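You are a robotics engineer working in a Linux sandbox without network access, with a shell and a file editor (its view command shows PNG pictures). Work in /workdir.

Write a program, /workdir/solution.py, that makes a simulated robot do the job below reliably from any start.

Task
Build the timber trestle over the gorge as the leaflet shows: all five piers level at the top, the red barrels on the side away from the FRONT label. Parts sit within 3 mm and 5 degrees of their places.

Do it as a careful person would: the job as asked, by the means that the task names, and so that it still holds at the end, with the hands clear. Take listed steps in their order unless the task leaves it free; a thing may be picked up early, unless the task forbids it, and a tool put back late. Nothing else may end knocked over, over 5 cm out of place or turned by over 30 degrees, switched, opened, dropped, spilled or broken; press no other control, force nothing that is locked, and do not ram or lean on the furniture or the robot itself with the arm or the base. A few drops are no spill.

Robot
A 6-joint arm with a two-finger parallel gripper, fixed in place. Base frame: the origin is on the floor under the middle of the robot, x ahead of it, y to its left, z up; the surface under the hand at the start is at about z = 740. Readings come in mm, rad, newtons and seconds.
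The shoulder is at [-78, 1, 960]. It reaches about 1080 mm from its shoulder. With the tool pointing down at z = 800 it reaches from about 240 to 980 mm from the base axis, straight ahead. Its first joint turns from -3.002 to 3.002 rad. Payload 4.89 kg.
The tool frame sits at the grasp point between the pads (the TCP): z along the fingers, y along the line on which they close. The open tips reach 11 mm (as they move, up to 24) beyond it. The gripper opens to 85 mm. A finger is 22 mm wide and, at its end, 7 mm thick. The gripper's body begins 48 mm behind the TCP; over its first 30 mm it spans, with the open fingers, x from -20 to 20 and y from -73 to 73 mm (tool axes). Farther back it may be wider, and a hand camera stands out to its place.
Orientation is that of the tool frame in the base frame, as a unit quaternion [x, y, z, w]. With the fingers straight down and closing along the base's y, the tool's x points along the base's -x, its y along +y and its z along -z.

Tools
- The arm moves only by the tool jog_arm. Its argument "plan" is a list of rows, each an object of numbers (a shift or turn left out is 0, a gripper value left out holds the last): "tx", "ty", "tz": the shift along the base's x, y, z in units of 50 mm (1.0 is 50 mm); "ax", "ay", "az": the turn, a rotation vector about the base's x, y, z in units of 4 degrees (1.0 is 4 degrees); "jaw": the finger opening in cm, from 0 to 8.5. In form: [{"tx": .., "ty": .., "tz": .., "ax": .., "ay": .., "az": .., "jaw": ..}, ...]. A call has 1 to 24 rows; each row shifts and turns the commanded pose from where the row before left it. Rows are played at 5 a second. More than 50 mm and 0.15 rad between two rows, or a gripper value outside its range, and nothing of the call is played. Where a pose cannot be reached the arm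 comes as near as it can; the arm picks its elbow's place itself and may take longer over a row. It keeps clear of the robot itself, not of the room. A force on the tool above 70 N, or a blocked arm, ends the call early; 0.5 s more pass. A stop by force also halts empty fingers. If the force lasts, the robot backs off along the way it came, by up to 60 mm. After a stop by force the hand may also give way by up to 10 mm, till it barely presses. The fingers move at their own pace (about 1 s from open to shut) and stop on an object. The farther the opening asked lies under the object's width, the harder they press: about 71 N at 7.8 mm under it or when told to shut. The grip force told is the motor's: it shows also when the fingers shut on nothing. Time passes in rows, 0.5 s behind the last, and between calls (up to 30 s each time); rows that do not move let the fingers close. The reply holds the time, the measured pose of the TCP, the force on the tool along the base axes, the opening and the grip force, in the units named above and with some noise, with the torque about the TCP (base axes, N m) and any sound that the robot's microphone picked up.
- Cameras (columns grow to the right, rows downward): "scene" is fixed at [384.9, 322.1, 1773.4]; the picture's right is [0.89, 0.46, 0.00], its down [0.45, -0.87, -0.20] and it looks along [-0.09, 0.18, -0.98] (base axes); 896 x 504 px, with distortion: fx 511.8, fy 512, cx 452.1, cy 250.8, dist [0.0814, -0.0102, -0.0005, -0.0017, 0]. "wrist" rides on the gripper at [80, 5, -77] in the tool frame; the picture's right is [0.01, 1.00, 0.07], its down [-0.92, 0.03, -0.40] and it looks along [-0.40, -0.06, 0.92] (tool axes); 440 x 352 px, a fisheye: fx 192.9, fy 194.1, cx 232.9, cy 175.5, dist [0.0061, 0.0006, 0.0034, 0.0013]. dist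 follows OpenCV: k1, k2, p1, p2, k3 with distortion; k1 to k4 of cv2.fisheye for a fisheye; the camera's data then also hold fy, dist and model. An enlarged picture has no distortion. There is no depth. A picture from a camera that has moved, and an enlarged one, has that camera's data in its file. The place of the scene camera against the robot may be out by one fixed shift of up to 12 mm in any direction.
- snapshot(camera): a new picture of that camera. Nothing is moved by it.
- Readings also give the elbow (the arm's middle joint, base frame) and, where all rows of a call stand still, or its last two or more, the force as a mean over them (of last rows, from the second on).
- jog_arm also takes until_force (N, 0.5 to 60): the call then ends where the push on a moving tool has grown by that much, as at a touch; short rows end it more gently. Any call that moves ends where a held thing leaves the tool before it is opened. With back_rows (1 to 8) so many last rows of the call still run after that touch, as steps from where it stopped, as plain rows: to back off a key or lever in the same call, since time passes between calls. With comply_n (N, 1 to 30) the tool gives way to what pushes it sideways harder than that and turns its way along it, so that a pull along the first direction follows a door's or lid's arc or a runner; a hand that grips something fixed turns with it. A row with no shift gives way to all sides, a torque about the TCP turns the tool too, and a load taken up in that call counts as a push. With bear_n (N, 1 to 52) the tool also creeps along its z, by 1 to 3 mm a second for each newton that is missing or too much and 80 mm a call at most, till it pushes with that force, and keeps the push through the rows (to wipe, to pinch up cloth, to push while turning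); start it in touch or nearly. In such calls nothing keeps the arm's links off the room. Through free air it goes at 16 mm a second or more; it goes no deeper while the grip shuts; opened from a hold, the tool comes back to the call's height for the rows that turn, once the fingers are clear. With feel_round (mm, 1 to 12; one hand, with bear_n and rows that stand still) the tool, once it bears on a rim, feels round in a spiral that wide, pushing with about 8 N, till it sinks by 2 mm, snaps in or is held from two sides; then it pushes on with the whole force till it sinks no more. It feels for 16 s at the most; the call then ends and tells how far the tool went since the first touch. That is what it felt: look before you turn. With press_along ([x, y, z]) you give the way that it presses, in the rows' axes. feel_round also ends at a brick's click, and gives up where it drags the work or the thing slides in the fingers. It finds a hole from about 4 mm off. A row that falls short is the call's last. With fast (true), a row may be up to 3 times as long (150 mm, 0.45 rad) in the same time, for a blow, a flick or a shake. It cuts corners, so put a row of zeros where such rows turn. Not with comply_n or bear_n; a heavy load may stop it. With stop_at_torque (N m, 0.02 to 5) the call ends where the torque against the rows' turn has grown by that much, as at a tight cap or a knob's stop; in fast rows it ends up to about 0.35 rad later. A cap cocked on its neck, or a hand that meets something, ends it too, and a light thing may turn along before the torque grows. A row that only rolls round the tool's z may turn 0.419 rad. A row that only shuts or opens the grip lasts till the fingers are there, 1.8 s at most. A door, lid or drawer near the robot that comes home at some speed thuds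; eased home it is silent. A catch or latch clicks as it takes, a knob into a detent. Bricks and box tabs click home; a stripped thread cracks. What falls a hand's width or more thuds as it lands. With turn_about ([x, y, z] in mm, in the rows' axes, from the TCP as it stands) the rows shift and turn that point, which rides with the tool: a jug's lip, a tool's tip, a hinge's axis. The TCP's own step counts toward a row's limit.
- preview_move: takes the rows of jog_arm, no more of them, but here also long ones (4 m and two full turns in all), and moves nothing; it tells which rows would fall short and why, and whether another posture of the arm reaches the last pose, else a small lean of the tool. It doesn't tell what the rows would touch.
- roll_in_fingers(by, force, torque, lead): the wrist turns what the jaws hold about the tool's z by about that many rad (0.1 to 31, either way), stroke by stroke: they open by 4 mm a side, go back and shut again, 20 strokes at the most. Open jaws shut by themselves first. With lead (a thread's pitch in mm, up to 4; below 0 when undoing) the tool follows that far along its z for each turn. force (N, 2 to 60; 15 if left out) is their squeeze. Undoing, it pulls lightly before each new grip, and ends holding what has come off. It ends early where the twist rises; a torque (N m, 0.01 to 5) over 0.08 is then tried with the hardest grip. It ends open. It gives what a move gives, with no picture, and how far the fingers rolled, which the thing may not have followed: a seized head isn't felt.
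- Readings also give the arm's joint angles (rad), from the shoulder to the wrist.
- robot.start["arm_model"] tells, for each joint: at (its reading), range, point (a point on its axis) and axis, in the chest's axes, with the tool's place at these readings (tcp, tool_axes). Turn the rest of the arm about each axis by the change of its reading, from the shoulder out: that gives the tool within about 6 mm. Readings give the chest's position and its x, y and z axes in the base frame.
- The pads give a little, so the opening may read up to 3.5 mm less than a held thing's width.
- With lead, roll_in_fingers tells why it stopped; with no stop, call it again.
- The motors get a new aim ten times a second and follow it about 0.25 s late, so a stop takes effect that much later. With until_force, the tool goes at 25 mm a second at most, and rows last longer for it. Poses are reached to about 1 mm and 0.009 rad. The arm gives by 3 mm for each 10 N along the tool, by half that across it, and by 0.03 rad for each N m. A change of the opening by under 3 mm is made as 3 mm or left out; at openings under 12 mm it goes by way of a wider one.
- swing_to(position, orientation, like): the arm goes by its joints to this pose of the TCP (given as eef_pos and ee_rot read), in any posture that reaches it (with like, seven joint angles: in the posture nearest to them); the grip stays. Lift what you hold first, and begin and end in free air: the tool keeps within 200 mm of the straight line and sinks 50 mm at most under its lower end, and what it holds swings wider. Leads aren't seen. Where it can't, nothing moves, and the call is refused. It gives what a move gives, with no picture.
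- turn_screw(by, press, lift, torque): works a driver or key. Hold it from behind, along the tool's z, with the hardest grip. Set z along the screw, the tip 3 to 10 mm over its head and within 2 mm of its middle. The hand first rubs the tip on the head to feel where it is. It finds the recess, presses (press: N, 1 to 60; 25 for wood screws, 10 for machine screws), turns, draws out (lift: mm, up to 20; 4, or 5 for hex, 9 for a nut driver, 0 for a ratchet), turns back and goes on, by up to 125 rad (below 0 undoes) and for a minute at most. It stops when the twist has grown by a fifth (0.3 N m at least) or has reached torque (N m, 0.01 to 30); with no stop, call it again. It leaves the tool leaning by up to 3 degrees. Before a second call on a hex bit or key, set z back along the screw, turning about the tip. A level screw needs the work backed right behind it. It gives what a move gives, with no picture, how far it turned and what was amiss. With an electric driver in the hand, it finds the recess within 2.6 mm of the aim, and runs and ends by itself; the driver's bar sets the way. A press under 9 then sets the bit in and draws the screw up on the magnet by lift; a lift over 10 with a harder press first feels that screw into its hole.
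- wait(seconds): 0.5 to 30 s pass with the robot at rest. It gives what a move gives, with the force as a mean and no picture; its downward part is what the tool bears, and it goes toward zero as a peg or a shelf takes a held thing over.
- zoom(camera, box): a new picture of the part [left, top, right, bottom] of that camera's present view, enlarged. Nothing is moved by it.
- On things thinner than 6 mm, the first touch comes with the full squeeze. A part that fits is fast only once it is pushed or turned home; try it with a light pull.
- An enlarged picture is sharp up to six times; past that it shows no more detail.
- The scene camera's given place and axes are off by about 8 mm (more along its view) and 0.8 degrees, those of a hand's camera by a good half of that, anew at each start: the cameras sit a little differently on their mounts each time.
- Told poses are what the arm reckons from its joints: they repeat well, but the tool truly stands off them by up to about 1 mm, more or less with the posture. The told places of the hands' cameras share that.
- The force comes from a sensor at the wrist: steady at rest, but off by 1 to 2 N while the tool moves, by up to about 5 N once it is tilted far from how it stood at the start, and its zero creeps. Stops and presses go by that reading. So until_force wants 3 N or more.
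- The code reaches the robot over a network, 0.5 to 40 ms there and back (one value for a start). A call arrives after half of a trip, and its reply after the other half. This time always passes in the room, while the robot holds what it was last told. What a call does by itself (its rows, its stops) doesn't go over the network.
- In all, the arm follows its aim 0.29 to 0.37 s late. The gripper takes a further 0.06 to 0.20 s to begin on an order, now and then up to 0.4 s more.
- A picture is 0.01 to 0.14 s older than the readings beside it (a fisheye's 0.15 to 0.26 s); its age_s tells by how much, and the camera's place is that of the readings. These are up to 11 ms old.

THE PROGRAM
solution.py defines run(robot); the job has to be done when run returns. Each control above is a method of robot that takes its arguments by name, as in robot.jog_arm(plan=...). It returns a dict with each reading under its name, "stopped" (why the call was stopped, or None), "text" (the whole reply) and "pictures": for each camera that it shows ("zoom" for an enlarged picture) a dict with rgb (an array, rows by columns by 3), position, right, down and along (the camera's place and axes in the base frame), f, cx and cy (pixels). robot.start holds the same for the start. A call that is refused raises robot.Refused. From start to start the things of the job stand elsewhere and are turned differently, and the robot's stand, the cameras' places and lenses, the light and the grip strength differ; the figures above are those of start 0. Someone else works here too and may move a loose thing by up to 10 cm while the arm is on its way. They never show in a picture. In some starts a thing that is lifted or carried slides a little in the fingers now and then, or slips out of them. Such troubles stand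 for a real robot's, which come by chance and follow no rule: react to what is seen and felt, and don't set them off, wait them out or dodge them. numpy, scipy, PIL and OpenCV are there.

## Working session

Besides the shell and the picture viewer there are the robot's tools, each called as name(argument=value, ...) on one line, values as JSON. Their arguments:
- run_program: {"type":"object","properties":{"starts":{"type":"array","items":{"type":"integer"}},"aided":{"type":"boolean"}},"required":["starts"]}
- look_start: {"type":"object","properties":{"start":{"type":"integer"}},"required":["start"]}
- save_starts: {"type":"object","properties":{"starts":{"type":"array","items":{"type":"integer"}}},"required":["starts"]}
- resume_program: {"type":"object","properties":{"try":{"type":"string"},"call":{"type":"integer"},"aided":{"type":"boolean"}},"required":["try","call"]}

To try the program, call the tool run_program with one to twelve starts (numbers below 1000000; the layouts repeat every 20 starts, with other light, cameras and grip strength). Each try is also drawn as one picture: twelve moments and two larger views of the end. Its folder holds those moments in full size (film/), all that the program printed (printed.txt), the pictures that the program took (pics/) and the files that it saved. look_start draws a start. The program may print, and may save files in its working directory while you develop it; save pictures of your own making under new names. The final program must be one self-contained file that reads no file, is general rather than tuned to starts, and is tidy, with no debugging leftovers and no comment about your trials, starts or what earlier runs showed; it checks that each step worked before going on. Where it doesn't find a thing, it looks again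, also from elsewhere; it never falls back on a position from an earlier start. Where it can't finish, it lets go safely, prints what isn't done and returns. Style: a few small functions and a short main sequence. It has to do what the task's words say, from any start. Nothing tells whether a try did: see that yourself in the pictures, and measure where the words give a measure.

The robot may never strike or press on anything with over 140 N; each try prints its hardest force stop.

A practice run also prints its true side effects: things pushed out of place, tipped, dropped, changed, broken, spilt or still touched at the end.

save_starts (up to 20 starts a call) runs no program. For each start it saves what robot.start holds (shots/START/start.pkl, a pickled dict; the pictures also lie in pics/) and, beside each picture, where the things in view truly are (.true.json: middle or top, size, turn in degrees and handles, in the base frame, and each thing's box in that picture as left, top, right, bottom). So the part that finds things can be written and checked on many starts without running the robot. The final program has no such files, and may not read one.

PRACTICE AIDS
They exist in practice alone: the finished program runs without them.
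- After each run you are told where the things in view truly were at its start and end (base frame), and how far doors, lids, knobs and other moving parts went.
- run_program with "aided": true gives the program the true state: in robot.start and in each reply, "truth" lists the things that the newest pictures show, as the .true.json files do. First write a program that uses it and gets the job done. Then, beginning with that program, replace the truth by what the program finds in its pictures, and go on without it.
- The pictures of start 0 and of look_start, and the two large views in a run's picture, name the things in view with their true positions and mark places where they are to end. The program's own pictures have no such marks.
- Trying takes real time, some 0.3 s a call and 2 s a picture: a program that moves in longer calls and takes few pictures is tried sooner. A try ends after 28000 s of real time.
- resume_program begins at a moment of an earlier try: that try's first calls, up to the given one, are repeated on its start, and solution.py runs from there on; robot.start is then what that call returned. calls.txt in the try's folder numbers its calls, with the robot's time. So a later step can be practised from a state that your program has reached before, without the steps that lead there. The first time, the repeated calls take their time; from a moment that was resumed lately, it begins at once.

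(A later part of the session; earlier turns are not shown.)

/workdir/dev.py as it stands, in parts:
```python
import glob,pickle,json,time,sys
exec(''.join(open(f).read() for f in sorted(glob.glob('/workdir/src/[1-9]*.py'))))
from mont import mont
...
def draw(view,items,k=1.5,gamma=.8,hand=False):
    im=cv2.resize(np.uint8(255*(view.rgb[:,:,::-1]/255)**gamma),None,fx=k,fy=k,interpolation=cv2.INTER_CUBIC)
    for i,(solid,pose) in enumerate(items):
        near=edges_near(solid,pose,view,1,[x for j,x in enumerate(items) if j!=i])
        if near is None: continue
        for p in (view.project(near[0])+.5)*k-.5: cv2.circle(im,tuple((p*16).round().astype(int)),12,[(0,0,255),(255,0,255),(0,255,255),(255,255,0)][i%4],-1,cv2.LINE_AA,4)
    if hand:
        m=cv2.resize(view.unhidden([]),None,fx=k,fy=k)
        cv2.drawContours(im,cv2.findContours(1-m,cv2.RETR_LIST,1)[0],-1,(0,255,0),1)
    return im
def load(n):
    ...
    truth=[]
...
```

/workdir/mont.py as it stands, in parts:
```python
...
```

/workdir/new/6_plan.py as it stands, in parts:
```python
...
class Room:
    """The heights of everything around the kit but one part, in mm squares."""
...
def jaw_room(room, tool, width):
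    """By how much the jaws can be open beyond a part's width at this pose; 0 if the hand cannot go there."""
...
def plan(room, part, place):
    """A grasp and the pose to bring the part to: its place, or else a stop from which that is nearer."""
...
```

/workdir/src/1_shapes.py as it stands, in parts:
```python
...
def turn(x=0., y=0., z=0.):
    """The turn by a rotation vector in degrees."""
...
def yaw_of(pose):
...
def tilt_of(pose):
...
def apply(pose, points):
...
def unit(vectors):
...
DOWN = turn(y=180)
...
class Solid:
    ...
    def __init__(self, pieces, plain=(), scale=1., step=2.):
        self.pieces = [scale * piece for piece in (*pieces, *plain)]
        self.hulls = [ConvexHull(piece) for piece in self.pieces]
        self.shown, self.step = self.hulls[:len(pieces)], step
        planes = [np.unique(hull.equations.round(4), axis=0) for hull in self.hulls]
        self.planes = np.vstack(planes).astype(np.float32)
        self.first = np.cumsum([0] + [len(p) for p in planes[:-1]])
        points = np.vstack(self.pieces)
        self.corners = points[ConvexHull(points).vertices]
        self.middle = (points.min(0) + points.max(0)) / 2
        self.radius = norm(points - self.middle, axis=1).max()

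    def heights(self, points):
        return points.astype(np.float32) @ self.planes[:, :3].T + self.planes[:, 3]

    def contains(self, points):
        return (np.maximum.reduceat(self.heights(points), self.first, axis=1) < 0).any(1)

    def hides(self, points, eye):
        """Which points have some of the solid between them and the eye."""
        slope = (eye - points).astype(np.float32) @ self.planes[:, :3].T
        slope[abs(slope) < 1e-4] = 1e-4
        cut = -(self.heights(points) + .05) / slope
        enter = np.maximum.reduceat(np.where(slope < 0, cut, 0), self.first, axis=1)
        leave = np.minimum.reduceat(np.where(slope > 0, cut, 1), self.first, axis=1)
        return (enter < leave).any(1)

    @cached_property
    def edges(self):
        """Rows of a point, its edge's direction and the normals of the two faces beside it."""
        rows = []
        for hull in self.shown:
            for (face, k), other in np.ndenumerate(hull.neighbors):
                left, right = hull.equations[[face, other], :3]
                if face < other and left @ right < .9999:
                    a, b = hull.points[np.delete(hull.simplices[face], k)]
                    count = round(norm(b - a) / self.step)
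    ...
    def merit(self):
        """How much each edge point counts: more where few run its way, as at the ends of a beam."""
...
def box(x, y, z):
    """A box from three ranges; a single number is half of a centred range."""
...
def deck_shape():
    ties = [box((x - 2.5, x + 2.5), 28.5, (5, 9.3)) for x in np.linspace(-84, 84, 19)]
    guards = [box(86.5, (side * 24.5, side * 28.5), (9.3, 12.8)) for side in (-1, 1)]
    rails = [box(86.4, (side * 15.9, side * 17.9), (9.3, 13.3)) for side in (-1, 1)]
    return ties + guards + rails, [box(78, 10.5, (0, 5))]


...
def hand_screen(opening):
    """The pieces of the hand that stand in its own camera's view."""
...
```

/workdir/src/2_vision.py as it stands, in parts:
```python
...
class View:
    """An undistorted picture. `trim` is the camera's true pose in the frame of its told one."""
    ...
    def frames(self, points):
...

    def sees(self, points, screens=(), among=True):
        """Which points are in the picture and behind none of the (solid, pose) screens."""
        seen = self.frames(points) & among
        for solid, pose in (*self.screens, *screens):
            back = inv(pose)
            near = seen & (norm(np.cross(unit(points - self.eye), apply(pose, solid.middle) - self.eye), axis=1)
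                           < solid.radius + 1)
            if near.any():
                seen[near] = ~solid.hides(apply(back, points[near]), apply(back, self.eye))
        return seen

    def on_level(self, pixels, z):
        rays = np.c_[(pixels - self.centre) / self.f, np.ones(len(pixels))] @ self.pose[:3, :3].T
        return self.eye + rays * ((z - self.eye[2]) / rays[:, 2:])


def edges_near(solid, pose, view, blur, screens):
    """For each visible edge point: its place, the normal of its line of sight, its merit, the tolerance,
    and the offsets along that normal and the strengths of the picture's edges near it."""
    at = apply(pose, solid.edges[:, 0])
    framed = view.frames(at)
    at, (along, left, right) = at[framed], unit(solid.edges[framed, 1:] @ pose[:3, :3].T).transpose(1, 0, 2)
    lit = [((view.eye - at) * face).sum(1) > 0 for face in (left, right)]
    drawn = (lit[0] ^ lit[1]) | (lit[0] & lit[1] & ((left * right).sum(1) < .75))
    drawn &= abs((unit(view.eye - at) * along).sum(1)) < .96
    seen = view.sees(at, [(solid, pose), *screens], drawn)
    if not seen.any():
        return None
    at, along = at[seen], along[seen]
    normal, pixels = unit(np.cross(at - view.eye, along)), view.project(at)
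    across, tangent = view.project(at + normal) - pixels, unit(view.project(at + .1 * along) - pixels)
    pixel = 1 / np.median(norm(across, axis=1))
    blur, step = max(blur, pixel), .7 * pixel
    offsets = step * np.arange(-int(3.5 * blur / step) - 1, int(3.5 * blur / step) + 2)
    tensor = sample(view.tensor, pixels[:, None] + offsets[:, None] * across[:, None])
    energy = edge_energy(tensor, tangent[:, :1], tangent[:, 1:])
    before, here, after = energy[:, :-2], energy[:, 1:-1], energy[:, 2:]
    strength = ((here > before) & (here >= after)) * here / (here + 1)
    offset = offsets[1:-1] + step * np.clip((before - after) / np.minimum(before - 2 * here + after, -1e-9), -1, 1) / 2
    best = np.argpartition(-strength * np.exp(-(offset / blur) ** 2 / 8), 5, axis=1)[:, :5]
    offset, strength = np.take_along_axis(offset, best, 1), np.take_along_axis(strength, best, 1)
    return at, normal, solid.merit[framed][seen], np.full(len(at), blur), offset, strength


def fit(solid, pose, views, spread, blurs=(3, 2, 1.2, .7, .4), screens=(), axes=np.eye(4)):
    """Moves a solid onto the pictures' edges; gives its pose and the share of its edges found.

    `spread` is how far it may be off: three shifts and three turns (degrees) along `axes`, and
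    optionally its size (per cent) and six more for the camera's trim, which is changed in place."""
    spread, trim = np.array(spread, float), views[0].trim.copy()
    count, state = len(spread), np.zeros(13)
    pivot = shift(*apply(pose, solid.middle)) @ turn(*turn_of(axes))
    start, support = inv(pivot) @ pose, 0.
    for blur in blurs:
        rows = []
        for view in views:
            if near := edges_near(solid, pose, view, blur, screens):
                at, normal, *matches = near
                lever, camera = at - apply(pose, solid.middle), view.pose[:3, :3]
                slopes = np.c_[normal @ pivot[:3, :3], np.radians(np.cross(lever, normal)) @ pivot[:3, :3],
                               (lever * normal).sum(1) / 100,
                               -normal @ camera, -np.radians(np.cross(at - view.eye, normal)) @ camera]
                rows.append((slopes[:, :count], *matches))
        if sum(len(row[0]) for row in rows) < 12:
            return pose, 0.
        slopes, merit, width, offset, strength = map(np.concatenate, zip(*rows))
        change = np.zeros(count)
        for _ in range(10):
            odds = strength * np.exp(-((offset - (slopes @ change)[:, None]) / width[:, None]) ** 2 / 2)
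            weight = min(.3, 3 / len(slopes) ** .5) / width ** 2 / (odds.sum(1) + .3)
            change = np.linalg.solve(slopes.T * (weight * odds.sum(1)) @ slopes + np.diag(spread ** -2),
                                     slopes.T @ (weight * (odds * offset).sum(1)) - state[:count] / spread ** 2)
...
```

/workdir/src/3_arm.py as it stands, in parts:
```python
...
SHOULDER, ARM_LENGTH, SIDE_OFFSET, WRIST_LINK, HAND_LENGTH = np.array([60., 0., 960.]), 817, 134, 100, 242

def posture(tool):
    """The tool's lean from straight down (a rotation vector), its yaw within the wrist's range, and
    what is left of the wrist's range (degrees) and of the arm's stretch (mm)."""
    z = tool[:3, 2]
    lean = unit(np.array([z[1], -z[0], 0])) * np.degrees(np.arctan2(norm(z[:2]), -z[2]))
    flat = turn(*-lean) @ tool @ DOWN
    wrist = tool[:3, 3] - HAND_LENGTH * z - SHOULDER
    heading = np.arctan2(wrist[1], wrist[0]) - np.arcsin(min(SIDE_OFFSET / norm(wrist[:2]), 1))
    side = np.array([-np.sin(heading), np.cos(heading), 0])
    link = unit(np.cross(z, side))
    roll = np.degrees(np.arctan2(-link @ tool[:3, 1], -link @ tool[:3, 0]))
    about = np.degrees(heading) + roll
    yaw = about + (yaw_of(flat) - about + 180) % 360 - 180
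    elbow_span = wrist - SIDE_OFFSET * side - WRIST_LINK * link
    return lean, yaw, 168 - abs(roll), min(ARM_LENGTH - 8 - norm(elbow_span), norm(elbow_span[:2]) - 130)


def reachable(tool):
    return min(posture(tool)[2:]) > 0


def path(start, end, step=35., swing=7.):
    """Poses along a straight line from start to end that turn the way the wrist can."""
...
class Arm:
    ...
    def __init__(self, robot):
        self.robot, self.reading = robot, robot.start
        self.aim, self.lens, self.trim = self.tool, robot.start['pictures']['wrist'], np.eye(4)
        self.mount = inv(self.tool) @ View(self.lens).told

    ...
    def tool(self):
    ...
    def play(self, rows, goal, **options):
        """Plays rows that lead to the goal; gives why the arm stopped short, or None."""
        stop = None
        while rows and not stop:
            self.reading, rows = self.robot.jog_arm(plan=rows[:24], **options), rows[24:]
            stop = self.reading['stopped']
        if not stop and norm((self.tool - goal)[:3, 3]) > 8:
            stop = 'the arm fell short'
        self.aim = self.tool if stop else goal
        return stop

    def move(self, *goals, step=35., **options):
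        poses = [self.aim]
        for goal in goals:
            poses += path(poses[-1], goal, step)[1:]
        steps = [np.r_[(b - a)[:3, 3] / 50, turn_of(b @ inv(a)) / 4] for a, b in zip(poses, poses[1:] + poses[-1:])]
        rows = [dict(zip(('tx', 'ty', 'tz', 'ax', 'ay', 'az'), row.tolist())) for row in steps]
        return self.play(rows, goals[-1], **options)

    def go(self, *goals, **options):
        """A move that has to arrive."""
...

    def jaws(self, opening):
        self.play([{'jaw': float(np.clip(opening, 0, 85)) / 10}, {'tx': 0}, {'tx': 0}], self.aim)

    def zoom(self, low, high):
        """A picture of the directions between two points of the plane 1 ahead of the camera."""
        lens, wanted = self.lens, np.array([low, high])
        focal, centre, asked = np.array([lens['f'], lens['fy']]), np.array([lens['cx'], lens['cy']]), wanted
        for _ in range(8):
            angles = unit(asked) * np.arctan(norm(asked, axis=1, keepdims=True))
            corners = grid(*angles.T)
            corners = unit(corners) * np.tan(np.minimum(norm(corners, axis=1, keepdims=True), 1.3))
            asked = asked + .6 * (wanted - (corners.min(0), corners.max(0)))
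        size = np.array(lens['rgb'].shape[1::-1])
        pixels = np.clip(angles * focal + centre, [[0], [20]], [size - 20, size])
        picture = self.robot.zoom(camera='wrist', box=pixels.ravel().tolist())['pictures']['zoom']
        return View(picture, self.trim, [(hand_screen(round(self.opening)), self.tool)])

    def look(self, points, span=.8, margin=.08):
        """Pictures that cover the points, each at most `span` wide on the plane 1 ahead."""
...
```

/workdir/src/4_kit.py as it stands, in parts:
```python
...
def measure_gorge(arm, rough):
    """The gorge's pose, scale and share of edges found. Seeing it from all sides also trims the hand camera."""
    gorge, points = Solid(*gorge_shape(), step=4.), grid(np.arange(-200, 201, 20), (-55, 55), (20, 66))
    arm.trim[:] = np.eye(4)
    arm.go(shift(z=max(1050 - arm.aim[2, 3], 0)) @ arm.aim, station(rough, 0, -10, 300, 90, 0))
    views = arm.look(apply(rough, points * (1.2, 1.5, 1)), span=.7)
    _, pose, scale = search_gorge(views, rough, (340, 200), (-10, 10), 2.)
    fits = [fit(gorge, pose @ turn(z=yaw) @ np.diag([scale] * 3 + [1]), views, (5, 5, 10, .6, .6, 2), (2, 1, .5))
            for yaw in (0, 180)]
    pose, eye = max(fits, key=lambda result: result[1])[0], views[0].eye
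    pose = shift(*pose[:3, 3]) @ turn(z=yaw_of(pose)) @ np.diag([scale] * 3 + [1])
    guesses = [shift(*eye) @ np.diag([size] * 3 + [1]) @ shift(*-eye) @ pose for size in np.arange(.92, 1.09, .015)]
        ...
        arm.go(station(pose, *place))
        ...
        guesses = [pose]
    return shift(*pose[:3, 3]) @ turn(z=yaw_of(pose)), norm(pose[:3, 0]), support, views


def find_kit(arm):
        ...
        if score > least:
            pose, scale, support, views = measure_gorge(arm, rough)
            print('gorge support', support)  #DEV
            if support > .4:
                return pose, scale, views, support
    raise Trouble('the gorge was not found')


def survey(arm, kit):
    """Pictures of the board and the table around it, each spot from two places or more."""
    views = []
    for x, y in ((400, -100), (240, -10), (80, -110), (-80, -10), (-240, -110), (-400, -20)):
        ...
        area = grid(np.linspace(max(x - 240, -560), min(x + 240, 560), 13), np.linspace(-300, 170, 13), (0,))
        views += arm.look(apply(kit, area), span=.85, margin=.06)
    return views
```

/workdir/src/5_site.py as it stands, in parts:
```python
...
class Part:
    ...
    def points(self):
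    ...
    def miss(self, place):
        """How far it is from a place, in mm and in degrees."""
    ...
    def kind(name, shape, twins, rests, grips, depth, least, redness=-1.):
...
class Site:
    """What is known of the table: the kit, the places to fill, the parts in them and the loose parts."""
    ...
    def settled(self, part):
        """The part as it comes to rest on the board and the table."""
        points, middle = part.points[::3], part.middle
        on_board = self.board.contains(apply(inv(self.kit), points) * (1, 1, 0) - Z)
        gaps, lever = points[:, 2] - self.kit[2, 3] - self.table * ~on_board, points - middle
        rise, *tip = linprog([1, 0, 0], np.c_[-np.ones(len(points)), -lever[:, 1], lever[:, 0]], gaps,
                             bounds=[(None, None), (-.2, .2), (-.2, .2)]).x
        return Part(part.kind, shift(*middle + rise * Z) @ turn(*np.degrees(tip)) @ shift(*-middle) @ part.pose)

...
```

```bash
cd /workdir && python3 - <<'E'
s=open('src/1_shapes.py').read()
a=s.index('    def heights(self, points):'); b=s.index('    @cached_property\n    def edges')
s=s[:a]+'''    def heights(self, points):
        return self.planes[:, :3] @ points.T.astype(np.float32) + self.planes[:, 3:]

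    def contains(self, points):
        heights = self.heights(points)
        return np.any([heights[faces].max(0) < 0 for faces in self.faces], 0)

    def hides(self, points, eye):
        """Which points have some of the solid between them and the eye."""
        near, far = self.heights(points) + .05, self.heights(eye[None]) + .05
        cut = near / np.where(near == far, 1e-6, near - far)
        enter, leave = cut * (near >= far), 1 + (cut - 1) * (near < far)
        return np.any([enter[faces].max(0, initial=0) < leave[faces].min(0, initial=1) for faces in self.faces], 0)

'''+s[b:]
s=s.replace('''        self.first = np.cumsum([0] + [len(p) for p in planes[:-1]])
''','''        self.faces = [slice(end - len(own), end) for own, end in zip(planes, np.cumsum([len(own) for own in planes]))]
''')
s=s.replace("    return ties + guards + rails, [box(78, 10.5, (0, 5))]","    return ties + guards + rails + [box(78, 10.5, (0, 5))], []")
open('src/1_shapes.py','w').write(s)

s=open('src/2_vision.py').read()
a=s.index('    def sees(self'); b=s.index('    def on_level')
s=s[:a]+'''    def sees(self, points, screens=(), among=True):
        """Which points are in the picture and behind none of the (solid, pose) screens."""
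        seen, eye = self.frames(points) & among, self.eye
        rays = unit(points - eye)
        for solid, pose in (*self.screens, *screens) if seen.any() else ():
            middle = apply(pose, solid.middle) - eye
            near = seen & (middle @ middle - (rays @ middle) ** 2 < solid.radius ** 2)
            if near.any():
                seen[near] = ~solid.hides(apply(inv(pose), points[near]), apply(inv(pose), eye))
        return seen

    def outline(self, solid, pose, screens):
        """The numbers of the solid's edge points that should show in the picture."""
        at = apply(pose, solid.edges[:, 0])
        index = np.flatnonzero(self.frames(at))
        sight = unit(apply(inv(pose), self.eye) - solid.edges[index, 0])
        along, left, right = np.einsum('ijk,ik->ji', solid.edges[index, 1:], sight)
        sharp = (solid.edges[index, 2] * solid.edges[index, 3]).sum(1) < .75
        index = index[((left * right < 0) | (left > 0) & (right > 0) & sharp) & (abs(along) < .96)]
        index = index[::len(index) // 700 + 1]
        return index[self.sees(at[index], [(solid, pose), *screens])]

'''+s[b:]
a=s.index('def edges_near'); b=s.index('    normal, pixels = unit(np.cross(at - view.eye')
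s=s[:a]+'''def edges_near(view, at, along, blur):
    """For each edge point: the normal of its line of sight, the tolerance, and the offsets along that
    normal and the strengths of the picture's edges near it."""
'''+s[b:]
s=s.replace('''    offset, strength = np.take_along_axis(offset, best, 1), np.take_along_axis(strength, best, 1)
    return at, normal, solid.merit[framed][seen], np.full(len(at), blur), offset, strength''','''    return normal, np.full(len(at), blur), np.take_along_axis(offset, best, 1), np.take_along_axis(strength, best, 1)''')
a=s.index('    start, support = inv(pivot) @ pose, 0.'); b=s.index('        if sum(len(row[0])')
s=s[:a]+'''    start, support, corners = inv(pivot) @ pose, 0., np.inf
    for blur in blurs:
        if abs(apply(pose, solid.corners) - corners).max() > 1.5:
            outlines, corners = [view.outline(solid, pose, screens) for view in views], apply(pose, solid.corners)
        rows = []
        for view, index in zip(views, outlines):
            if len(index):
                at = apply(pose, solid.edges[index, 0])
                normal, *matches = edges_near(view, at, unit(solid.edges[index, 1] @ pose[:3, :3].T), blur)
                lever, camera = at - apply(pose, solid.middle), view.pose[:3, :3]
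                slopes = np.c_[normal @ pivot[:3, :3], np.radians(np.cross(lever, normal)) @ pivot[:3, :3],
                               (lever * normal).sum(1) / 100,
                               -normal @ camera, -np.radians(np.cross(at - view.eye, normal)) @ camera]
                rows.append((slopes[:, :count], solid.merit[index], *matches))
'''+s[b:]
s=s.replace('''    spread, trim = np.array(spread, float), views[0].trim.copy()
''','''    if not views:
        return pose, 0.
    spread, trim = np.array(spread, float), views[0].trim.copy()
''')
open('src/2_vision.py','w').write(s)

s=open('src/5_site.py').read()
s=s.replace('''        points, middle = part.points[::3], part.middle
''','''        points, middle = part.points[part.points[:, 2] < part.middle[2]], part.middle
''')
s=s.replace('''        rise, *tip = linprog([1, 0, 0], np.c_[-np.ones(len(points)), -lever[:, 1], lever[:, 0]], gaps,
''','''        outer = ConvexHull(np.c_[lever[:, :2], gaps], qhull_options='QJ').vertices
        rise, *tip = linprog([1, 0, 0], np.c_[-np.ones(len(outer)), -lever[outer, 1], lever[outer, 0]], gaps[outer],
''')
open('src/5_site.py','w').write(s)
s=open('dev.py').read()
s=s.replace('''        near=edges_near(solid,pose,view,1,[x for j,x in enumerate(items) if j!=i])
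        if near is None: continue
''','''        near=[apply(pose,solid.edges[view.outline(solid,pose,[x for j,x in enumerate(items) if j!=i]),0])]
''')
open('dev.py','w').write(s)
E
export OMP_NUM_THREADS=1 OPENBLAS_NUM_THREADS=1; (python3 -m cProfile -s tottime t5.py 3 | head -24 > o1.txt & python3 t5.py 16 > o3.txt; wait); cat o1.txt o3.txt
```

```text
== start 3 53s []
  piers 0.47 d=1  | 0.43 d=1  | 0.42 d=2  | 0.42 d=0  | 0.36 d=1 
  deck 0.62 d=1 yaw-1 tilt 12/12 | 0.55 d=1 yaw-0 tilt 0/0
  stri 0.66 d=1 yaw-0 tilt 0/0 | 0.64 d=1 yaw-0 tilt 0/0 | 0.34 d=231 yaw-0 tilt 1/0
  abut 0.56 d=1 yaw+180 tilt 0/0 | 0.56 d=1 yaw-180 tilt 0/0 | 0.28 d=408 yaw+63 tilt 90/0
  barr 0.87 d=1 yaw-8 tilt 0/0 | 0.72 d=1 yaw+6 tilt 0/0
         21656257 function calls (21522232 primitive calls) in 61.548 seconds

   Ordered by: internal time

   ncalls  tottime  percall  cumtime  percall filename:lineno(function)
  1671115    7.702    0.000    7.702    0.000 {method 'reduce' of 'numpy.ufunc' objects}
    107/3    7.288    0.068    4.473    1.491 _highs_wrapper.py:306(check_option)
       54    7.043    0.130    9.760    0.181 <string>:418(search)
    36525    3.949    0.000    7.460    0.000 <string>:89(hides)
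    13647    3.145    0.000   10.225    0.001 <string>:334(edges_near)
      457    2.731    0.006   35.881    0.079 <string>:351(fit)
   432939    2.423    0.000    2.482    0.000 <string>:48(apply)
     2088    2.042    0.001    2.042    0.001 {warpAffine}
    14799    2.030    0.000    2.030    0.000 <string>:264(edge_energy)
   132541    1.782    0.000    4.302    0.000 <string>:299(project)
    15691    1.529    0.000    1.529    0.000 {remap}
    33906    1.299    0.000   17.924    0.001 <string>:318(outline)
    39306    1.199    0.000   12.043    0.000 <string>:307(sees)
== start 16 45s []
  piers 0.45 d=1  | 0.41 d=1  | 0.37 d=1  | 0.34 d=1  | 0.32 d=1 
  deck 0.60 d=0 yaw-0 tilt 0/0 | 0.59 d=1 yaw+0 tilt 0/0
  stri 0.67 d=1 yaw+0 tilt 0/0 | 0.59 d=1 yaw+0 tilt 0/0 | 0.39 d=245 yaw-2 tilt 28/0
  abut 0.54 d=0 yaw+180 tilt 0/0 | 0.47 d=0 yaw+180 tilt 0/0 | 0.26 d=353 yaw+49 tilt 96/0
  barr 0.85 d=1 yaw+5 tilt 0/0 | 0.78 d=1 yaw+6 tilt 0/0
```

```bash
cd /workdir && mv new/* src/ && rmdir new && python3 - <<'E'
s=open('src/3_arm.py').read()
a=s.index('def posture'); b=s.index('def reachable')
s=s[:a]+'''def wrist_joints(tool):
    """The places of the wrist's joints from the hand inward, and the heading of the arm's first joint."""
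    hand = tool[:3, 3] - HAND_LENGTH * tool[:3, 2]
    x, y, _ = hand - SHOULDER
    heading = np.arctan2(y, x) - np.arcsin(min(SIDE_OFFSET / np.hypot(x, y), 1))
    side = np.array([-np.sin(heading), np.cos(heading), 0])
    middle = hand - WRIST_LINK * unit(np.cross(tool[:3, 2], side))
    return np.array([hand, middle, middle - SIDE_OFFSET * side]), np.degrees(heading)


def posture(tool):
    """The tool's lean from straight down (a rotation vector), its yaw within the wrist's range, and
    what is left of the wrist's range (degrees) and of the arm's stretch (mm)."""
    lean = unit(np.array([tool[1, 2], -tool[0, 2], 0])) * tilt_of(tool @ DOWN)
    (hand, middle, forearm), heading = wrist_joints(tool)
    roll = np.degrees(np.arctan2((middle - hand) @ tool[:3, 1], (middle - hand) @ tool[:3, 0]))
    yaw = heading + roll + (yaw_of(turn(*-lean) @ tool @ DOWN) - heading - roll + 180) % 360 - 180
    span = forearm - SHOULDER
    return lean, yaw, 168 - abs(roll), min(ARM_LENGTH - 8 - norm(span), norm(span[:2]) - 130)


'''+s[b:]
s=s.replace('''    def jaws(self, opening):''','''    def home_in(self, goal, tolerance, points=40 * np.eye(3)):
        """Goes to a pose and makes up for the play in the joints until points held by the tool are on their marks."""
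        self.go(goal, step=15.)
        for _ in range(4):
            print('   home %.2f' % abs(apply(self.tool, points) - apply(goal, points))[:, :2].max(), end='')  #DEV
            self.aim = self.tool
            if abs(apply(self.tool, points) - apply(goal, points))[:, :2].max() < tolerance:
                break
            self.go(goal)

    def jaws(self, opening):''')
s=s.replace('''        self.robot, self.reading = robot, robot.start
''','''        self.robot, self.reading = robot, robot.start
        self.calls = 0  #DEV
''')
s=s.replace('''            stop = self.reading['stopped']
''','''            stop = self.reading['stopped']
            self.calls += 1  #DEV
''')
s=s.replace('''        return View(picture, self.trim, [(hand_screen(round(self.opening)), self.tool)])
''','''        self.calls += 1; View.opening = round(self.opening)  #DEV
        return View(picture, self.trim, [(hand_screen(round(self.opening)), self.tool)])
''')
s=s.replace('''            poses += path(poses[-1], goal, step)[1:]
''','''            if not np.allclose(poses[-1], goal):
                poses += path(poses[-1], goal, step)[1:]
''')
open('src/3_arm.py','w').write(s)
s=open('src/4_kit.py').read()
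s=s.replace("norm(pose[:3, 0]), support, views","norm(pose[:3, 0]), support").replace("pose, scale, support, views = ","pose, scale, support = ").replace("return pose, scale, views, support","return pose, scale")
s=s.replace("support > .4","support > .5")
s=s.replace('''    """Pictures of the board and the table around it, each spot from two places or more."""
    views = []''','''    """Pictures of the board and the table around it, by station; each spot shows from two or more."""
    stations = []''').replace('''        views += arm.look(apply(kit, area), span=.85, margin=.06)
    return views''','''        stations.append(arm.look(apply(kit, area), span=.85, margin=.06))
    return stations''')
open('src/4_kit.py','w').write(s)
s=open('dev.py').read()
s=s.replace("src/[1-9]*.py","src/[0-9]*.py")
s+='''
def stocked(n):
    kit,scale,ps=pickle.load(open(f'data/p{n}.pkl','rb')); site=Site(kit,scale)
    K={p.kind.name:p.kind for p in site.places}
    site.loose=[Part(K[nm],pose) for nm,pose in ps]
    site.loose=[site.settled(p) if p.kind.name=='stringer' else p for p in site.loose]
    return site
'''
open('dev.py','w').write(s)
E
cat > t7.py <<'E'
from dev import *
for n in map(int,sys.argv[1:]):
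    site=stocked(n); t=time.time(); out=[]
    for place in site.places:
        part=min([p for p in site.loose if p.kind is place.kind],key=lambda p:norm(p.middle-place.middle))
        for _ in range(3):
            room=Room(site,part)
            try: g,T=plan(room,part,place)
            except Trouble as e: out.append(place.kind.name+' FAIL'); break
            l0,l1=tilt_of(part.pose@g.pose@DOWN),tilt_of(T@g.pose@DOWN)
            j=jaw_room(room,part.pose@g.pose,g.width),jaw_room(room,T@g.pose,g.width)
            part.pose=T; done=part.miss(place)[0]<1
            if n==0 or max(l0,l1)>13 or g.cost>1 or not done or j[0]<10: out.append('%s w%.0f c%.1f lean %.0f>%.0f jaw %d,%d%s'%(place.kind.name,g.width,g.cost,l0,l1,*j,'' if done else ' STOP'))
            if done: break
        part.pose=place.pose; site.loose.remove(part); site.built[place]=part
    print(n,'%.0fs'%(time.time()-t),'; '.join(out),flush=True)
E
export OMP_NUM_THREADS=1 OPENBLAS_NUM_THREADS=1; (python3 t7.py 0 1 2 3 4 5 6 7 8 9 > o1.txt 2>&1 & python3 t7.py 10 11 12 13 14 15 16 17 18 19 > o3.txt 2>&1; wait); cat o1.txt o3.txt
```

```text
0 19s tallest pier w8 c0.0 lean 1>0 jaw 14,14; abutment w55 c0.0 lean 10>0 jaw 14,14; abutment w55 c0.0 lean 0>0 jaw 14,14; medium pier w8 c0.0 lean 0>0 jaw 14,14; tall pier w8 c0.0 lean 0>0 jaw 14,14; shortest pier w8 c0.0 lean 1>0 jaw 14,14; short pier w8 c0.0 lean 1>0 jaw 14,14; stringer w9 c4.5 lean 0>0 jaw 5,14; stringer w9 c0.0 lean 0>0 jaw 14,5; deck w54 c1.5 lean 1>0 jaw 14,14; deck w54 c1.0 lean 0>0 jaw 14,14; barrel w14 c0.0 lean 0>0 jaw 14,10; barrel w14 c0.0 lean 0>0 jaw 14,10
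1 17s abutment w57 c0.0 lean 1>0 jaw 14,14 STOP; abutment w57 c0.0 lean 30>60 jaw 14,14; stringer w10 c3.0 lean 0>0 jaw 10,14
2 17s 
3 16s 
4 17s deck w54 c2.0 lean 5>0 jaw 14,14
5 18s stringer w10 c4.5 lean 0>0 jaw 14,14
6 14s abutment w57 c1.5 lean 0>0 jaw 14,14; deck w56 c4.0 lean 17>10 jaw 14,14
7 15s stringer w9 c2.8 lean 0>0 jaw 10,14; deck w53 c3.5 lean 20>20 jaw 14,14
8 17s deck w55 c1.5 lean 8>0 jaw 14,14
9 18s 
10 16s stringer w10 c1.5 lean 0>0 jaw 5,14
11 17s 
12 19s stringer w9 c3.0 lean 0>0 jaw 5,14; deck w53 c1.5 lean 1>0 jaw 14,14
13 17s 
14 17s 
15 18s stringer w9 c3.0 lean 0>0 jaw 10,14
16 18s 
17 18s abutment w57 c0.0 lean 28>60 jaw 14,14 STOP; stringer w10 c1.5 lean 0>0 jaw 5,14
18 18s stringer w10 c4.5 lean 0>0 jaw 5,14
19 16s stringer w9 c0.0 lean 0>0 jaw 5,14
```

```bash
cd /workdir && cat > build.sh <<'E'
#!/bin/bash
cd /workdir
if [ "$1" = final ]; then cat src/[1-9]*.py | grep -v '#DEV' > solution.py; else cat src/[0-9]*.py > solution.py; fi
python3 -c "import ast;ast.parse(open('solution.py').read())" && wc -l solution.py
E
chmod +x build.sh; ./build.sh
```

```text
1071 solution.py
```

run_program(starts=[0,11])

```text
start 0: the program ran to its end; ended at 519 s after 468 calls; force stops 0; side effects: none; picture: runs/011_start0/film.png
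truly, at the start (base frame, mm): shortest timber pier middle [480.0, 726.0, 770.0], turned -169.0 degrees; medium timber pier middle [-89.0, 619.0, 784.0], turned 11.0 degrees; tallest timber pier middle [-32.0, 624.0, 793.0], turned -169.0 degrees; tall timber pier middle [423.0, 721.0, 789.0], turned 11.0 degrees; short timber pier middle [-144.0, 601.0, 775.0], turned -169.0 degrees; stone abutment middle [70.0, 413.0, 768.0], turned -11.0 degrees; long stringer middle [219.0, 587.0, 754.0], turned -173.0 degrees; track deck middle [-55.0, 502.0, 755.0], turned 180.0 degrees; red water barrel middle [-67.0, 453.0, 758.0], turned -132.0 degrees; stone abutment middle [574.0, 558.0, 772.0], turned 150.0 degrees; long stringer middle [224.0, 532.0, 754.0], turned -169.0 degrees; track deck middle [254.0, 483.0, 755.0], turned 10.0 degrees; red water barrel middle [499.0, 586.0, 758.0], turned -139.0 degrees; plaster gorge middle [196.0, 669.0, 783.0], turned 11.0 degrees; trestle kit board middle [207.0, 614.0, 748.0], turned 11.0 degrees
truly, at the end (base frame, mm): shortest timber pier middle [68.0, 644.0, 816.0], turned 8.0 degrees; medium timber pier middle [136.0, 677.0, 816.0], turned 10.0 degrees; tallest timber pier middle [189.0, 680.0, 802.0], turned -170.0 degrees; tall timber pier middle [240.0, 695.0, 810.0], turned 11.0 degrees; short timber pier middle [-144.0, 601.0, 775.0], turned -169.0 degrees; stone abutment middle [33.0, 651.0, 834.0], turned -170.0 degrees; long stringer middle [219.0, 587.0, 754.0], turned -173.0 degrees; track deck middle [-55.0, 503.0, 755.0], turned 180.0 degrees; red water barrel middle [-67.0, 453.0, 758.0], turned -132.0 degrees; stone abutment middle [346.0, 709.0, 834.0], turned 10.0 degrees; long stringer middle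 [223.0, 532.0, 754.0], turned -169.0 degrees; track deck middle [253.0, 483.0, 755.0], turned 10.0 degrees; red water barrel middle [499.0, 586.0, 758.0], turned -139.0 degrees
ome 0.21  down: off [-0.1 -0.2 12.7] [-0.4 -0.1 -0.1] [0.1, 3.1, 1.1] stopped in row 3: the force on the tool changed by as much as was asked; the commanded pose now lies on the row's line, as far along as the tool got
  [47] held score 0.38 slid [ 1.5 -0.4 -0.9] [0.4 1.1 0.1]
  [48] seat support 0.63 off [-0.2  0.6  0.3]
   home 4.54   home 1.01   home 0.60   home 0.53  down: off [ 0.1 -0.2 13. ] [ 0.1  0.2 -0.5] [-0.4, 0.0, 1.5] stopped in row 3: the force on the tool changed by as much as was asked; the commanded pose now lies on the row's line, as far along as the tool got
  [49] held score 0.40 slid [3.3 0.3 6. ] [ -0.1 -18.5  -0.4]
  [50] seat support 0.37 off [-1.1  0.8  0.3]
   home 1.95   home 1.74   home 2.08   home 0.53  down: off [-1.3  1.7  6.9] [-0.3 -0.1 -0.6] [2.6, -1.7, 1.3] stopped in row 5: the force on the tool changed by as much as was asked; the commanded pose now lies on the row's line, as far along as the tool got
  [51] held score 0.52 slid [-12.8  -1.2   2.5] [-0.1 -0.2  0.6]
  [52] seat support 0.33 off [-3.5  0.  -0.2]
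   home 3.57   home 0.39  down: off [-0.2  0.3  8.9] [ 0.1 -0.1 -0.2] [0.1, -0.6, 0.4] stopped in row 4: the force on the tool changed by as much as was asked; the commanded pose now lies on the row's line, as far along as the tool got
shortest pier: it does not go into its seat
shortest pier call 319 t 441
  plan: width 7.6 cost 0.0 lean 9 -> 10, to place [0. 0.]
  [53] inspect score 0.25 moved [3.3 6. ]
  plan: width 7.6 cost 0.0 lean 6 -> 0, to place [0. 0.]
  [54] inspect score 0.24 moved [4.7 6. ]
  plan: width 7.6 cost 0.0 lean 11 -> 0, to place [0. 0.]
  [55] inspect score 0.21 moved [3.  7.3]
shortest pier: it is not where it was
shortest pier call 366 t 482
  plan: width 7.6 cost 0.0 lean 1 -> 0, to place [0. 0.]
  [56] inspect score 0.31 moved [3.6 8.8]
  plan: width 7.6 cost 0.0 lean 8 -> 0, to place [0. 0.]
  [57] inspect score 0.32 moved [4.5 5. ]
  plan: width 7.6 cost 0.0 lean 13 -> 0, to place [0. 0.]
  [58] inspect score 0.32 moved [2.1 3.7]
   home 2.82   home 0.90  width 0.0 of 7.6, force 51
shortest pier: the fingers did not shut on it
shortest pier call 418 t 526
  plan: width 7.6 cost 0.0 lean 9 -> 10, to place [0. 0.]
  [59] inspect score 0.24 moved [4.1 4.4]
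  plan: width 7.6 cost 0.0 lean 4 -> 0, to place [0. 0.]
  [60] inspect score 0.25 moved [1.6 4.7]
  plan: width 7.6 cost 0.0 lean 9 -> 0, to place [0. 0.]
  [61] inspect score 0.18 moved [3.  0.9]
shortest pier: it is not where it was

start 11: the program ran to its end; ended at 541 s after 431 calls; force stops 0; side effects: none; picture: runs/011_start11/film.png
truly, at the start (base frame, mm): shortest timber pier middle [510.0, 660.0, 778.0], turned 179.0 degrees; medium timber pier middle [-84.0, 675.0, 793.0], turned -1.0 degrees; tallest timber pier middle [-25.0, 667.0, 802.0], turned 179.0 degrees; tall timber pier middle [451.0, 667.0, 799.0], turned -1.0 degrees; short timber pier middle [-142.0, 669.0, 784.0], turned 179.0 degrees; stone abutment middle [-26.0, 549.0, 780.0], turned 92.0 degrees; long stringer middle [211.0, 545.0, 763.0], turned 179.0 degrees; track deck middle [-156.0, 562.0, 763.0], turned -170.0 degrees; red water barrel middle [-109.0, 514.0, 766.0], turned 3.0 degrees; stone abutment middle [564.0, 680.0, 780.0], turned -8.0 degrees; long stringer middle [212.0, 512.0, 763.0], turned 179.0 degrees; track deck middle [503.0, 542.0, 763.0], turned -174.0 degrees; red water barrel middle [536.0, 487.0, 766.0], turned -118.0 degrees; trestle kit board middle [212.0, 606.0, 756.0], turned -1.0 degrees; plaster gorge middle [213.0, 664.0, 792.0], turned -1.0 degrees
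truly, at the end (base frame, mm): shortest timber pier middle [104.0, 666.0, 835.0], turned 179.0 degrees; medium timber pier middle [158.0, 672.0, 826.0], turned -1.0 degrees; tallest timber pier middle [213.0, 664.0, 811.0], turned 179.0 degrees; tall timber pier middle [268.0, 670.0, 820.0], turned -1.0 degrees; short timber pier middle [322.0, 663.0, 829.0], turned 179.0 degrees; stone abutment middle [49.0, 666.0, 845.0], turned 179.0 degrees; long stringer middle [213.0, 680.0, 858.0], turned 179.0 degrees; track deck middle [128.0, 665.0, 866.0], turned 179.0 degrees; red water barrel middle [159.0, 711.0, 864.0], turned 9.0 degrees; stone abutment middle [377.0, 662.0, 845.0], turned -1.0 degrees; long stringer middle [213.0, 649.0, 858.0], turned 179.0 degrees; track deck middle [298.0, 664.0, 866.0], turned 179.0 degrees; red water barrel middle [268.0, 710.0, 864.0], turned -110.0 degrees; trestle kit board middle [212.0, 606.0, 756.0], turned -1.0 degrees; plaster gorge middle [213.0, 664.0, 792.0], turned -1.0 degrees
id [-0.4  0.  -0.8] [-0.  0.  0.]
  [47] held score 0.83 slid [-0.2 -0.4 -1. ] [-0.1  0.4  0. ]
  [48] seat support 0.76 off [-0.4 -0.2  0.3]
   home 1.19   home 1.07   home 0.86   home 0.47  down: off [ 0.5  0.  -0.1] [ 0.2  0.  -0. ] [2.7, 0.6, 6.9] None
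  [49] inspect score 0.83 moved [1. 1.]
deck call 321 t 386
  plan: width 55.5 cost 0.0 lean 0 -> 0, to place [0. 0.]
  [50] inspect score 0.77 moved [0.1 0.2]
   home 0.45  width 55.3 of 55.5, force 27
  [51] held score 0.73 slid [ 0.7  0.3 -0.3] [-0.1  0.4  0. ]
  [52] held score 0.70 slid [-0.1 -0.1  0.2] [ 0.  -0.1  0. ]
  [53] seat support 0.53 off [-0.1  0.5 -0.2]
   home 0.72   home 0.64   home 0.48   home 0.49  down: off [-0.2 -0.4  0.2] [-0.2 -0.  -0. ] [-0.2, 0.9, 0.8] stopped in row 6: the force on the tool changed by as much as was asked; the commanded pose now lies on the row's line, as far along as the tool got
  [54] inspect score 0.68 moved [0.5 0.4]
deck call 352 t 416
  plan: width 55.5 cost 0.0 lean 0 -> 0, to place [0. 0.]
  [55] inspect score 0.77 moved [0.7 0.2]
   home 0.72  width 55.3 of 55.5, force 27
  [56] held score 0.76 slid [-0.3 -0.1 -0. ] [ 0.  -0.1 -0.1]
  [57] held score 0.72 slid [ 0.1  0.1 -0. ] [-0.  0. -0.]
  [58] seat support 0.55 off [-0.3  0.   0.1]
   home 1.25   home 0.27  down: off [0.4 0.5 0.4] [ 0.  -0.1 -0.1] [0.7, 0.6, 5.4] None
  [59] inspect score 0.74 moved [0.6 0.2]
barrel call 380 t 443
  plan: width 13.9 cost 0.0 lean 0 -> 0, to place [0. 0.]
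  [60] inspect score 0.84 moved [2.2 0.9]
   home 0.47  width 13.7 of 13.9, force 25
  [61] held score 0.81 slid [ 0.8 -0.2 -1.7] [ 0.3  1.5 -0. ]
  [62] held score 0.76 slid [-0.2 -0.1  0.1] [ 0.2 -0.7 -0.1]
  [63] seat support 0.65 off [0.3 0.2 0.1]
   home 0.47   home 0.61   home 0.58   home 0.50  down: off [-0.3  0.2 -0.5] [ 0.3 -0.3  0. ] [-0.1, 0.6, 6.3] None
  [64] inspect score 0.87 moved [0.5 0.9]
barrel call 405 t 480
  plan: width 13.9 cost 0.0 lean 0 -> 0, to place [0. 0.]
  [65] inspect score 0.84 moved [0.8 1. ]
   home 1.08   home 0.25  width 13.7 of 13.9, force 26
  [66] held score 0.80 slid [ 0.8 -0.1 -0.6] [-0.2  0.8 -0.1]
  [67] held score 0.73 slid [ 0.4 -0.3 -0.6] [ 0.4 -0.   0.1]
  [68] seat support 0.65 off [0.2 0.3 0.1]
   home 0.95   home 0.18  down: off [0.1 0.3 0.4] [-0.3 -0.1  0.4] [0.4, 0.6, 1.2] stopped in row 6: the force on the tool changed by as much as was asked; the commanded pose now lies on the row's line, as far along as the tool got
  [69] inspect score 0.85 moved [1.2 1.1]
```

```bash
cd /workdir; cut -c1-190 runs/011_start0/printed.txt | head -90
```

```text
spot 0 0.56118715
gorge support 0.658187263196839
missing Counter()
tallest pier call 55 t 91
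  plan: width 7.6 cost 0.0 lean 1 -> 0, to place [0. 0.]
  [1] inspect score 0.61 moved [0.4 0.7]
   home 0.84  width 7.5 of 7.6, force 70
  [2] held score 0.49 slid [-0.1  0.2 -1.2] [-0.2 -0.2  0.2]
  [3] held score 0.51 slid [ 6.5  0.4 -5. ] [ 0.4  3.  -0.1]
  [4] seat support 0.64 off [-0.1  0.2  0.7]
   home 0.59   home 0.61   home 0.44   home 0.89  down: off [-0.1  0.4 11.3] [ 0.  -0.1 -0.1] [-0.1, 0.1, 0.8] stopped in row 3: the force on the tool changed by as much as was asked; the co
  [5] held score 0.56 slid [-6.6 -0.4  5.2] [-0.5 -3.1 -0.1]
  [6] seat support 0.78 off [ 0.2 -0.2  0.4]
   home 0.73   home 0.63   home 0.33  down: off [-0.3  0.4  0.6] [-0.3 -0.  -0.3] [-0.2, 0.1, 1.7] stopped in row 7: the force on the tool changed by as much as was asked; the commanded pose
  [7] inspect score 0.54 moved [1.7 1.5]
abutment call 87 t 144
  plan: width 55.1 cost 0.0 lean 10 -> 0, to place [0. 0.]
  [8] inspect score 0.73 moved [0.7 0.3]
   home 0.54  width 55.1 of 55.1, force 42
  [9] held score 0.81 slid [ 0.3 -0.8  0.3] [ 0.3 -0.2  0. ]
  [10] held score 0.72 slid [0.1 0.4 0.1] [-0.2 -0.   0.1]
  [11] seat support 0.62 off [ 0.6 -0.4  0. ]
   home 1.47   home 0.26  down: off [-0.3 -0.   0.4] [0.2 0.  0. ] [0.1, 0.0, 1.1] stopped in row 6: the force on the tool changed by as much as was asked; the commanded pose now lies on the
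  [12] inspect score 0.69 moved [0.6 0.3]
abutment call 110 t 171
  plan: width 55.1 cost 0.0 lean 0 -> 0, to place [0. 0.]
  [13] inspect score 0.62 moved [1.9 4.9]
  plan: width 55.1 cost 0.0 lean 5 -> 0, to place [0. 0.]
  [14] inspect score 0.51 moved [0.5 0.9]
   home 1.25   home 0.66  width 55.1 of 55.1, force 42
  [15] held score 0.73 slid [ 1.5 -0.5 -0.9] [-0.5  5.8  0.1]
  [16] held score 0.68 slid [-0.6  0.3  0.2] [-0.1  0.4 -0. ]
  [17] seat support 0.58 off [-0.3 -0.7 -0.2]
   home 0.75   home 0.41   home 0.31  down: off [0.3 0.2 0.9] [ 0.  -0.5 -0.4] [-0.3, -0.2, 0.3] stopped in row 6: the force on the tool changed by as much as was asked; the commanded pose n
  [18] inspect score 0.66 moved [0.4 0.4]
medium pier call 140 t 204
  plan: width 7.6 cost 0.0 lean 0 -> 0, to place [0. 0.]
  [19] inspect score 0.60 moved [1.  0.2]
   home 0.64  width 7.5 of 7.6, force 70
  [20] held score 0.49 slid [ 0.1  0.3 -0.4] [-1.3 -0.2 -0.1]
  [21] held score 0.47 slid [ 0.2  0.7 -0.2] [-0.2  0.1  0.9]
  [22] seat support 0.65 off [ 0.1 -0.1  0.3]
   home 0.64   home 0.61   home 0.83   home 0.61  down: off [0.  0.5 8.4] [ 0.2 -0.5 -0.3] [0.2, -0.1, 1.1] stopped in row 5: the force on the tool changed by as much as was asked; the comma
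  [23] held score 0.55 slid [-0.5 -0.4  0.4] [0.9 0.  0.2]
  [24] seat support 0.68 off [1.1 0.3 0.2]
   home 1.08   home 1.36   home 0.77   home 0.78  down: off [-1.2  0.1  6.8] [ 0.1  0.3 -0.1] [-0.6, -0.4, 0.3] stopped in row 5: the force on the tool changed by as much as was asked; the c
  [25] held score 0.50 slid [ 0.5 -0.2 -0.5] [ 0.2  0.1 -0.9]
  [26] seat support 0.73 off [-0.  -0.1  0.3]
   home 1.45   home 0.90   home 0.62   home 0.62  down: off [ 0.4 -0.8  0.3] [-0.   0.1 -0.1] [0.1, -0.4, 1.0] stopped in row 7: the force on the tool changed by as much as was asked; the co
  [27] inspect score 0.52 moved [0.6 0.4]
tall pier call 185 t 258
  plan: width 7.6 cost 0.0 lean 0 -> 0, to place [0. 0.]
  [28] inspect score 0.54 moved [1.1 1.4]
   home 0.55  width 7.5 of 7.6, force 71
  [29] held score 0.59 slid [-1.5 -0.9  1.2] [ 0.8 -1.4  0.1]
  [30] held score 0.53 slid [ 4.7  0.4 -3.4] [ 0.3  2.  -0. ]
  [31] seat support 0.72 off [0.2 0.1 0.1]
   home 1.23   home 0.38  down: off [ 0.5  0.7 11.1] [-0.   0.2 -0.1] [0.1, 0.2, 0.8] stopped in row 3: the force on the tool changed by as much as was asked; the commanded pose now lies on 
  [32] held score 0.52 slid [-4.8  0.3  3.6] [-1.1 -2.1 -0.2]
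  [33] seat support 0.73 off [ 0.3 -0.1  0.5]
   home 0.64   home 0.92   home 0.84   home 0.75  down: off [-0.  -0.2  3.5] [ 0.3 -0.3 -0.1] [-0.1, 0.2, 1.4] stopped in row 6: the force on the tool changed by as much as was asked; the co
  [34] held score 0.55 slid [2.  0.2 2. ] [0.5 1.  0.9]
  [35] seat support 0.69 off [ 0.2 -0.1  0.4]
   home 1.06   home 0.33  down: off [0.3 0.1 9.2] [ 0.3  0.1 -0.1] [-0.1, -0.2, 1.3] stopped in row 4: the force on the tool changed by as much as was asked; the commanded pose now lies on t
  [36] held score 0.51 slid [-1.9 -0.1  1.5] [-0.  -0.8  0.2]
  [37] seat support 0.70 off [0.1 0.3 0.4]
   home 0.69   home 0.76   home 1.01   home 0.81  down: off [ 0.1  0.7 -0.2] [ 0.2 -0.2 -0.7] [-0.4, 0.3, 1.4] stopped in row 7: the force on the tool changed by as much as was asked; the co
  [38] inspect score 0.51 moved [1.7 1.4]
shortest pier call 233 t 324
  plan: width 7.6 cost 0.0 lean 1 -> 0, to place [0. 0.]
  [39] inspect score 0.55 moved [0.7 1. ]
   home 0.54  width 7.5 of 7.6, force 71
  [40] held score 0.45 slid [ 0.1  0.5 -0.6] [-0.8 -0.1 -0.6]
  [41] held score 0.49 slid [ 2.8 -0.2 -5.5] [ 2.2 -2.7  0.6]
  [42] seat support 0.66 off [0.1 0.1 0.3]
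   home 1.53   home 0.58   home 0.42   home 0.57  down: off [-0.5  0.2 12.2] [ 0.1 -0.2  0.1] [1.4, -3.3, 2.4] stopped in row 3: the force on the tool changed by as much as was asked; the co
  [43] held score 0.41 slid [ 0.7  0.  -0.9] [-0.  -0.3 -0. ]
  [44] seat support 0.69 off [-0.3  1.7  0.3]
   home 0.52   home 0.35  down: off [ 0.1  0.2 13.3] [-0.1 -0.1 -0.1] [0.4, -3.1, 1.7] stopped in row 3: the force on the tool changed by as much as was asked; the commanded pose now lies on
  [45] held score 0.38 slid [ 0.6  0.1 -1.2] [ 0.   0.2 -0. ]
  [46] seat support 0.56 off [-0.4  0.6  0.2]
   home 1.88   home 1.83   home 1.01   home 0.21  down: off [-0.1 -0.2 12.7] [-0.4 -0.1 -0.1] [0.1, 3.1, 1.1] stopped in row 3: the force on the tool changed by as much as was asked; the com
  [47] held score 0.38 slid [ 1.5 -0.4 -0.9] [0.4 1.1 0.1]
  [48] seat support 0.63 off [-0.2  0.6  0.3]
   home 4.54   home 1.01   home 0.60   home 0.53  down: off [ 0.1 -0.2 13. ] [ 0.1  0.2 -0.5] [-0.4, 0.0, 1.5] stopped in row 3: the force on the tool changed by as much as was asked; the co
  [49] held score 0.40 slid [3.3 0.3 6. ] [ -0.1 -18.5  -0.4]
  [50] seat support 0.37 off [-1.1  0.8  0.3]
   home 1.95   home 1.74   home 2.08   home 0.53  down: off [-1.3  1.7  6.9] [-0.3 -0.1 -0.6] [2.6, -1.7, 1.3] stopped in row 5: the force on the tool changed by as much as was asked; the co
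  [51] held score 0.52 slid [-12.8  -1.2   2.5] [-0.1 -0.2  0.6]
  [52] seat support 0.33 off [-3.5  0.  -0.2]
```

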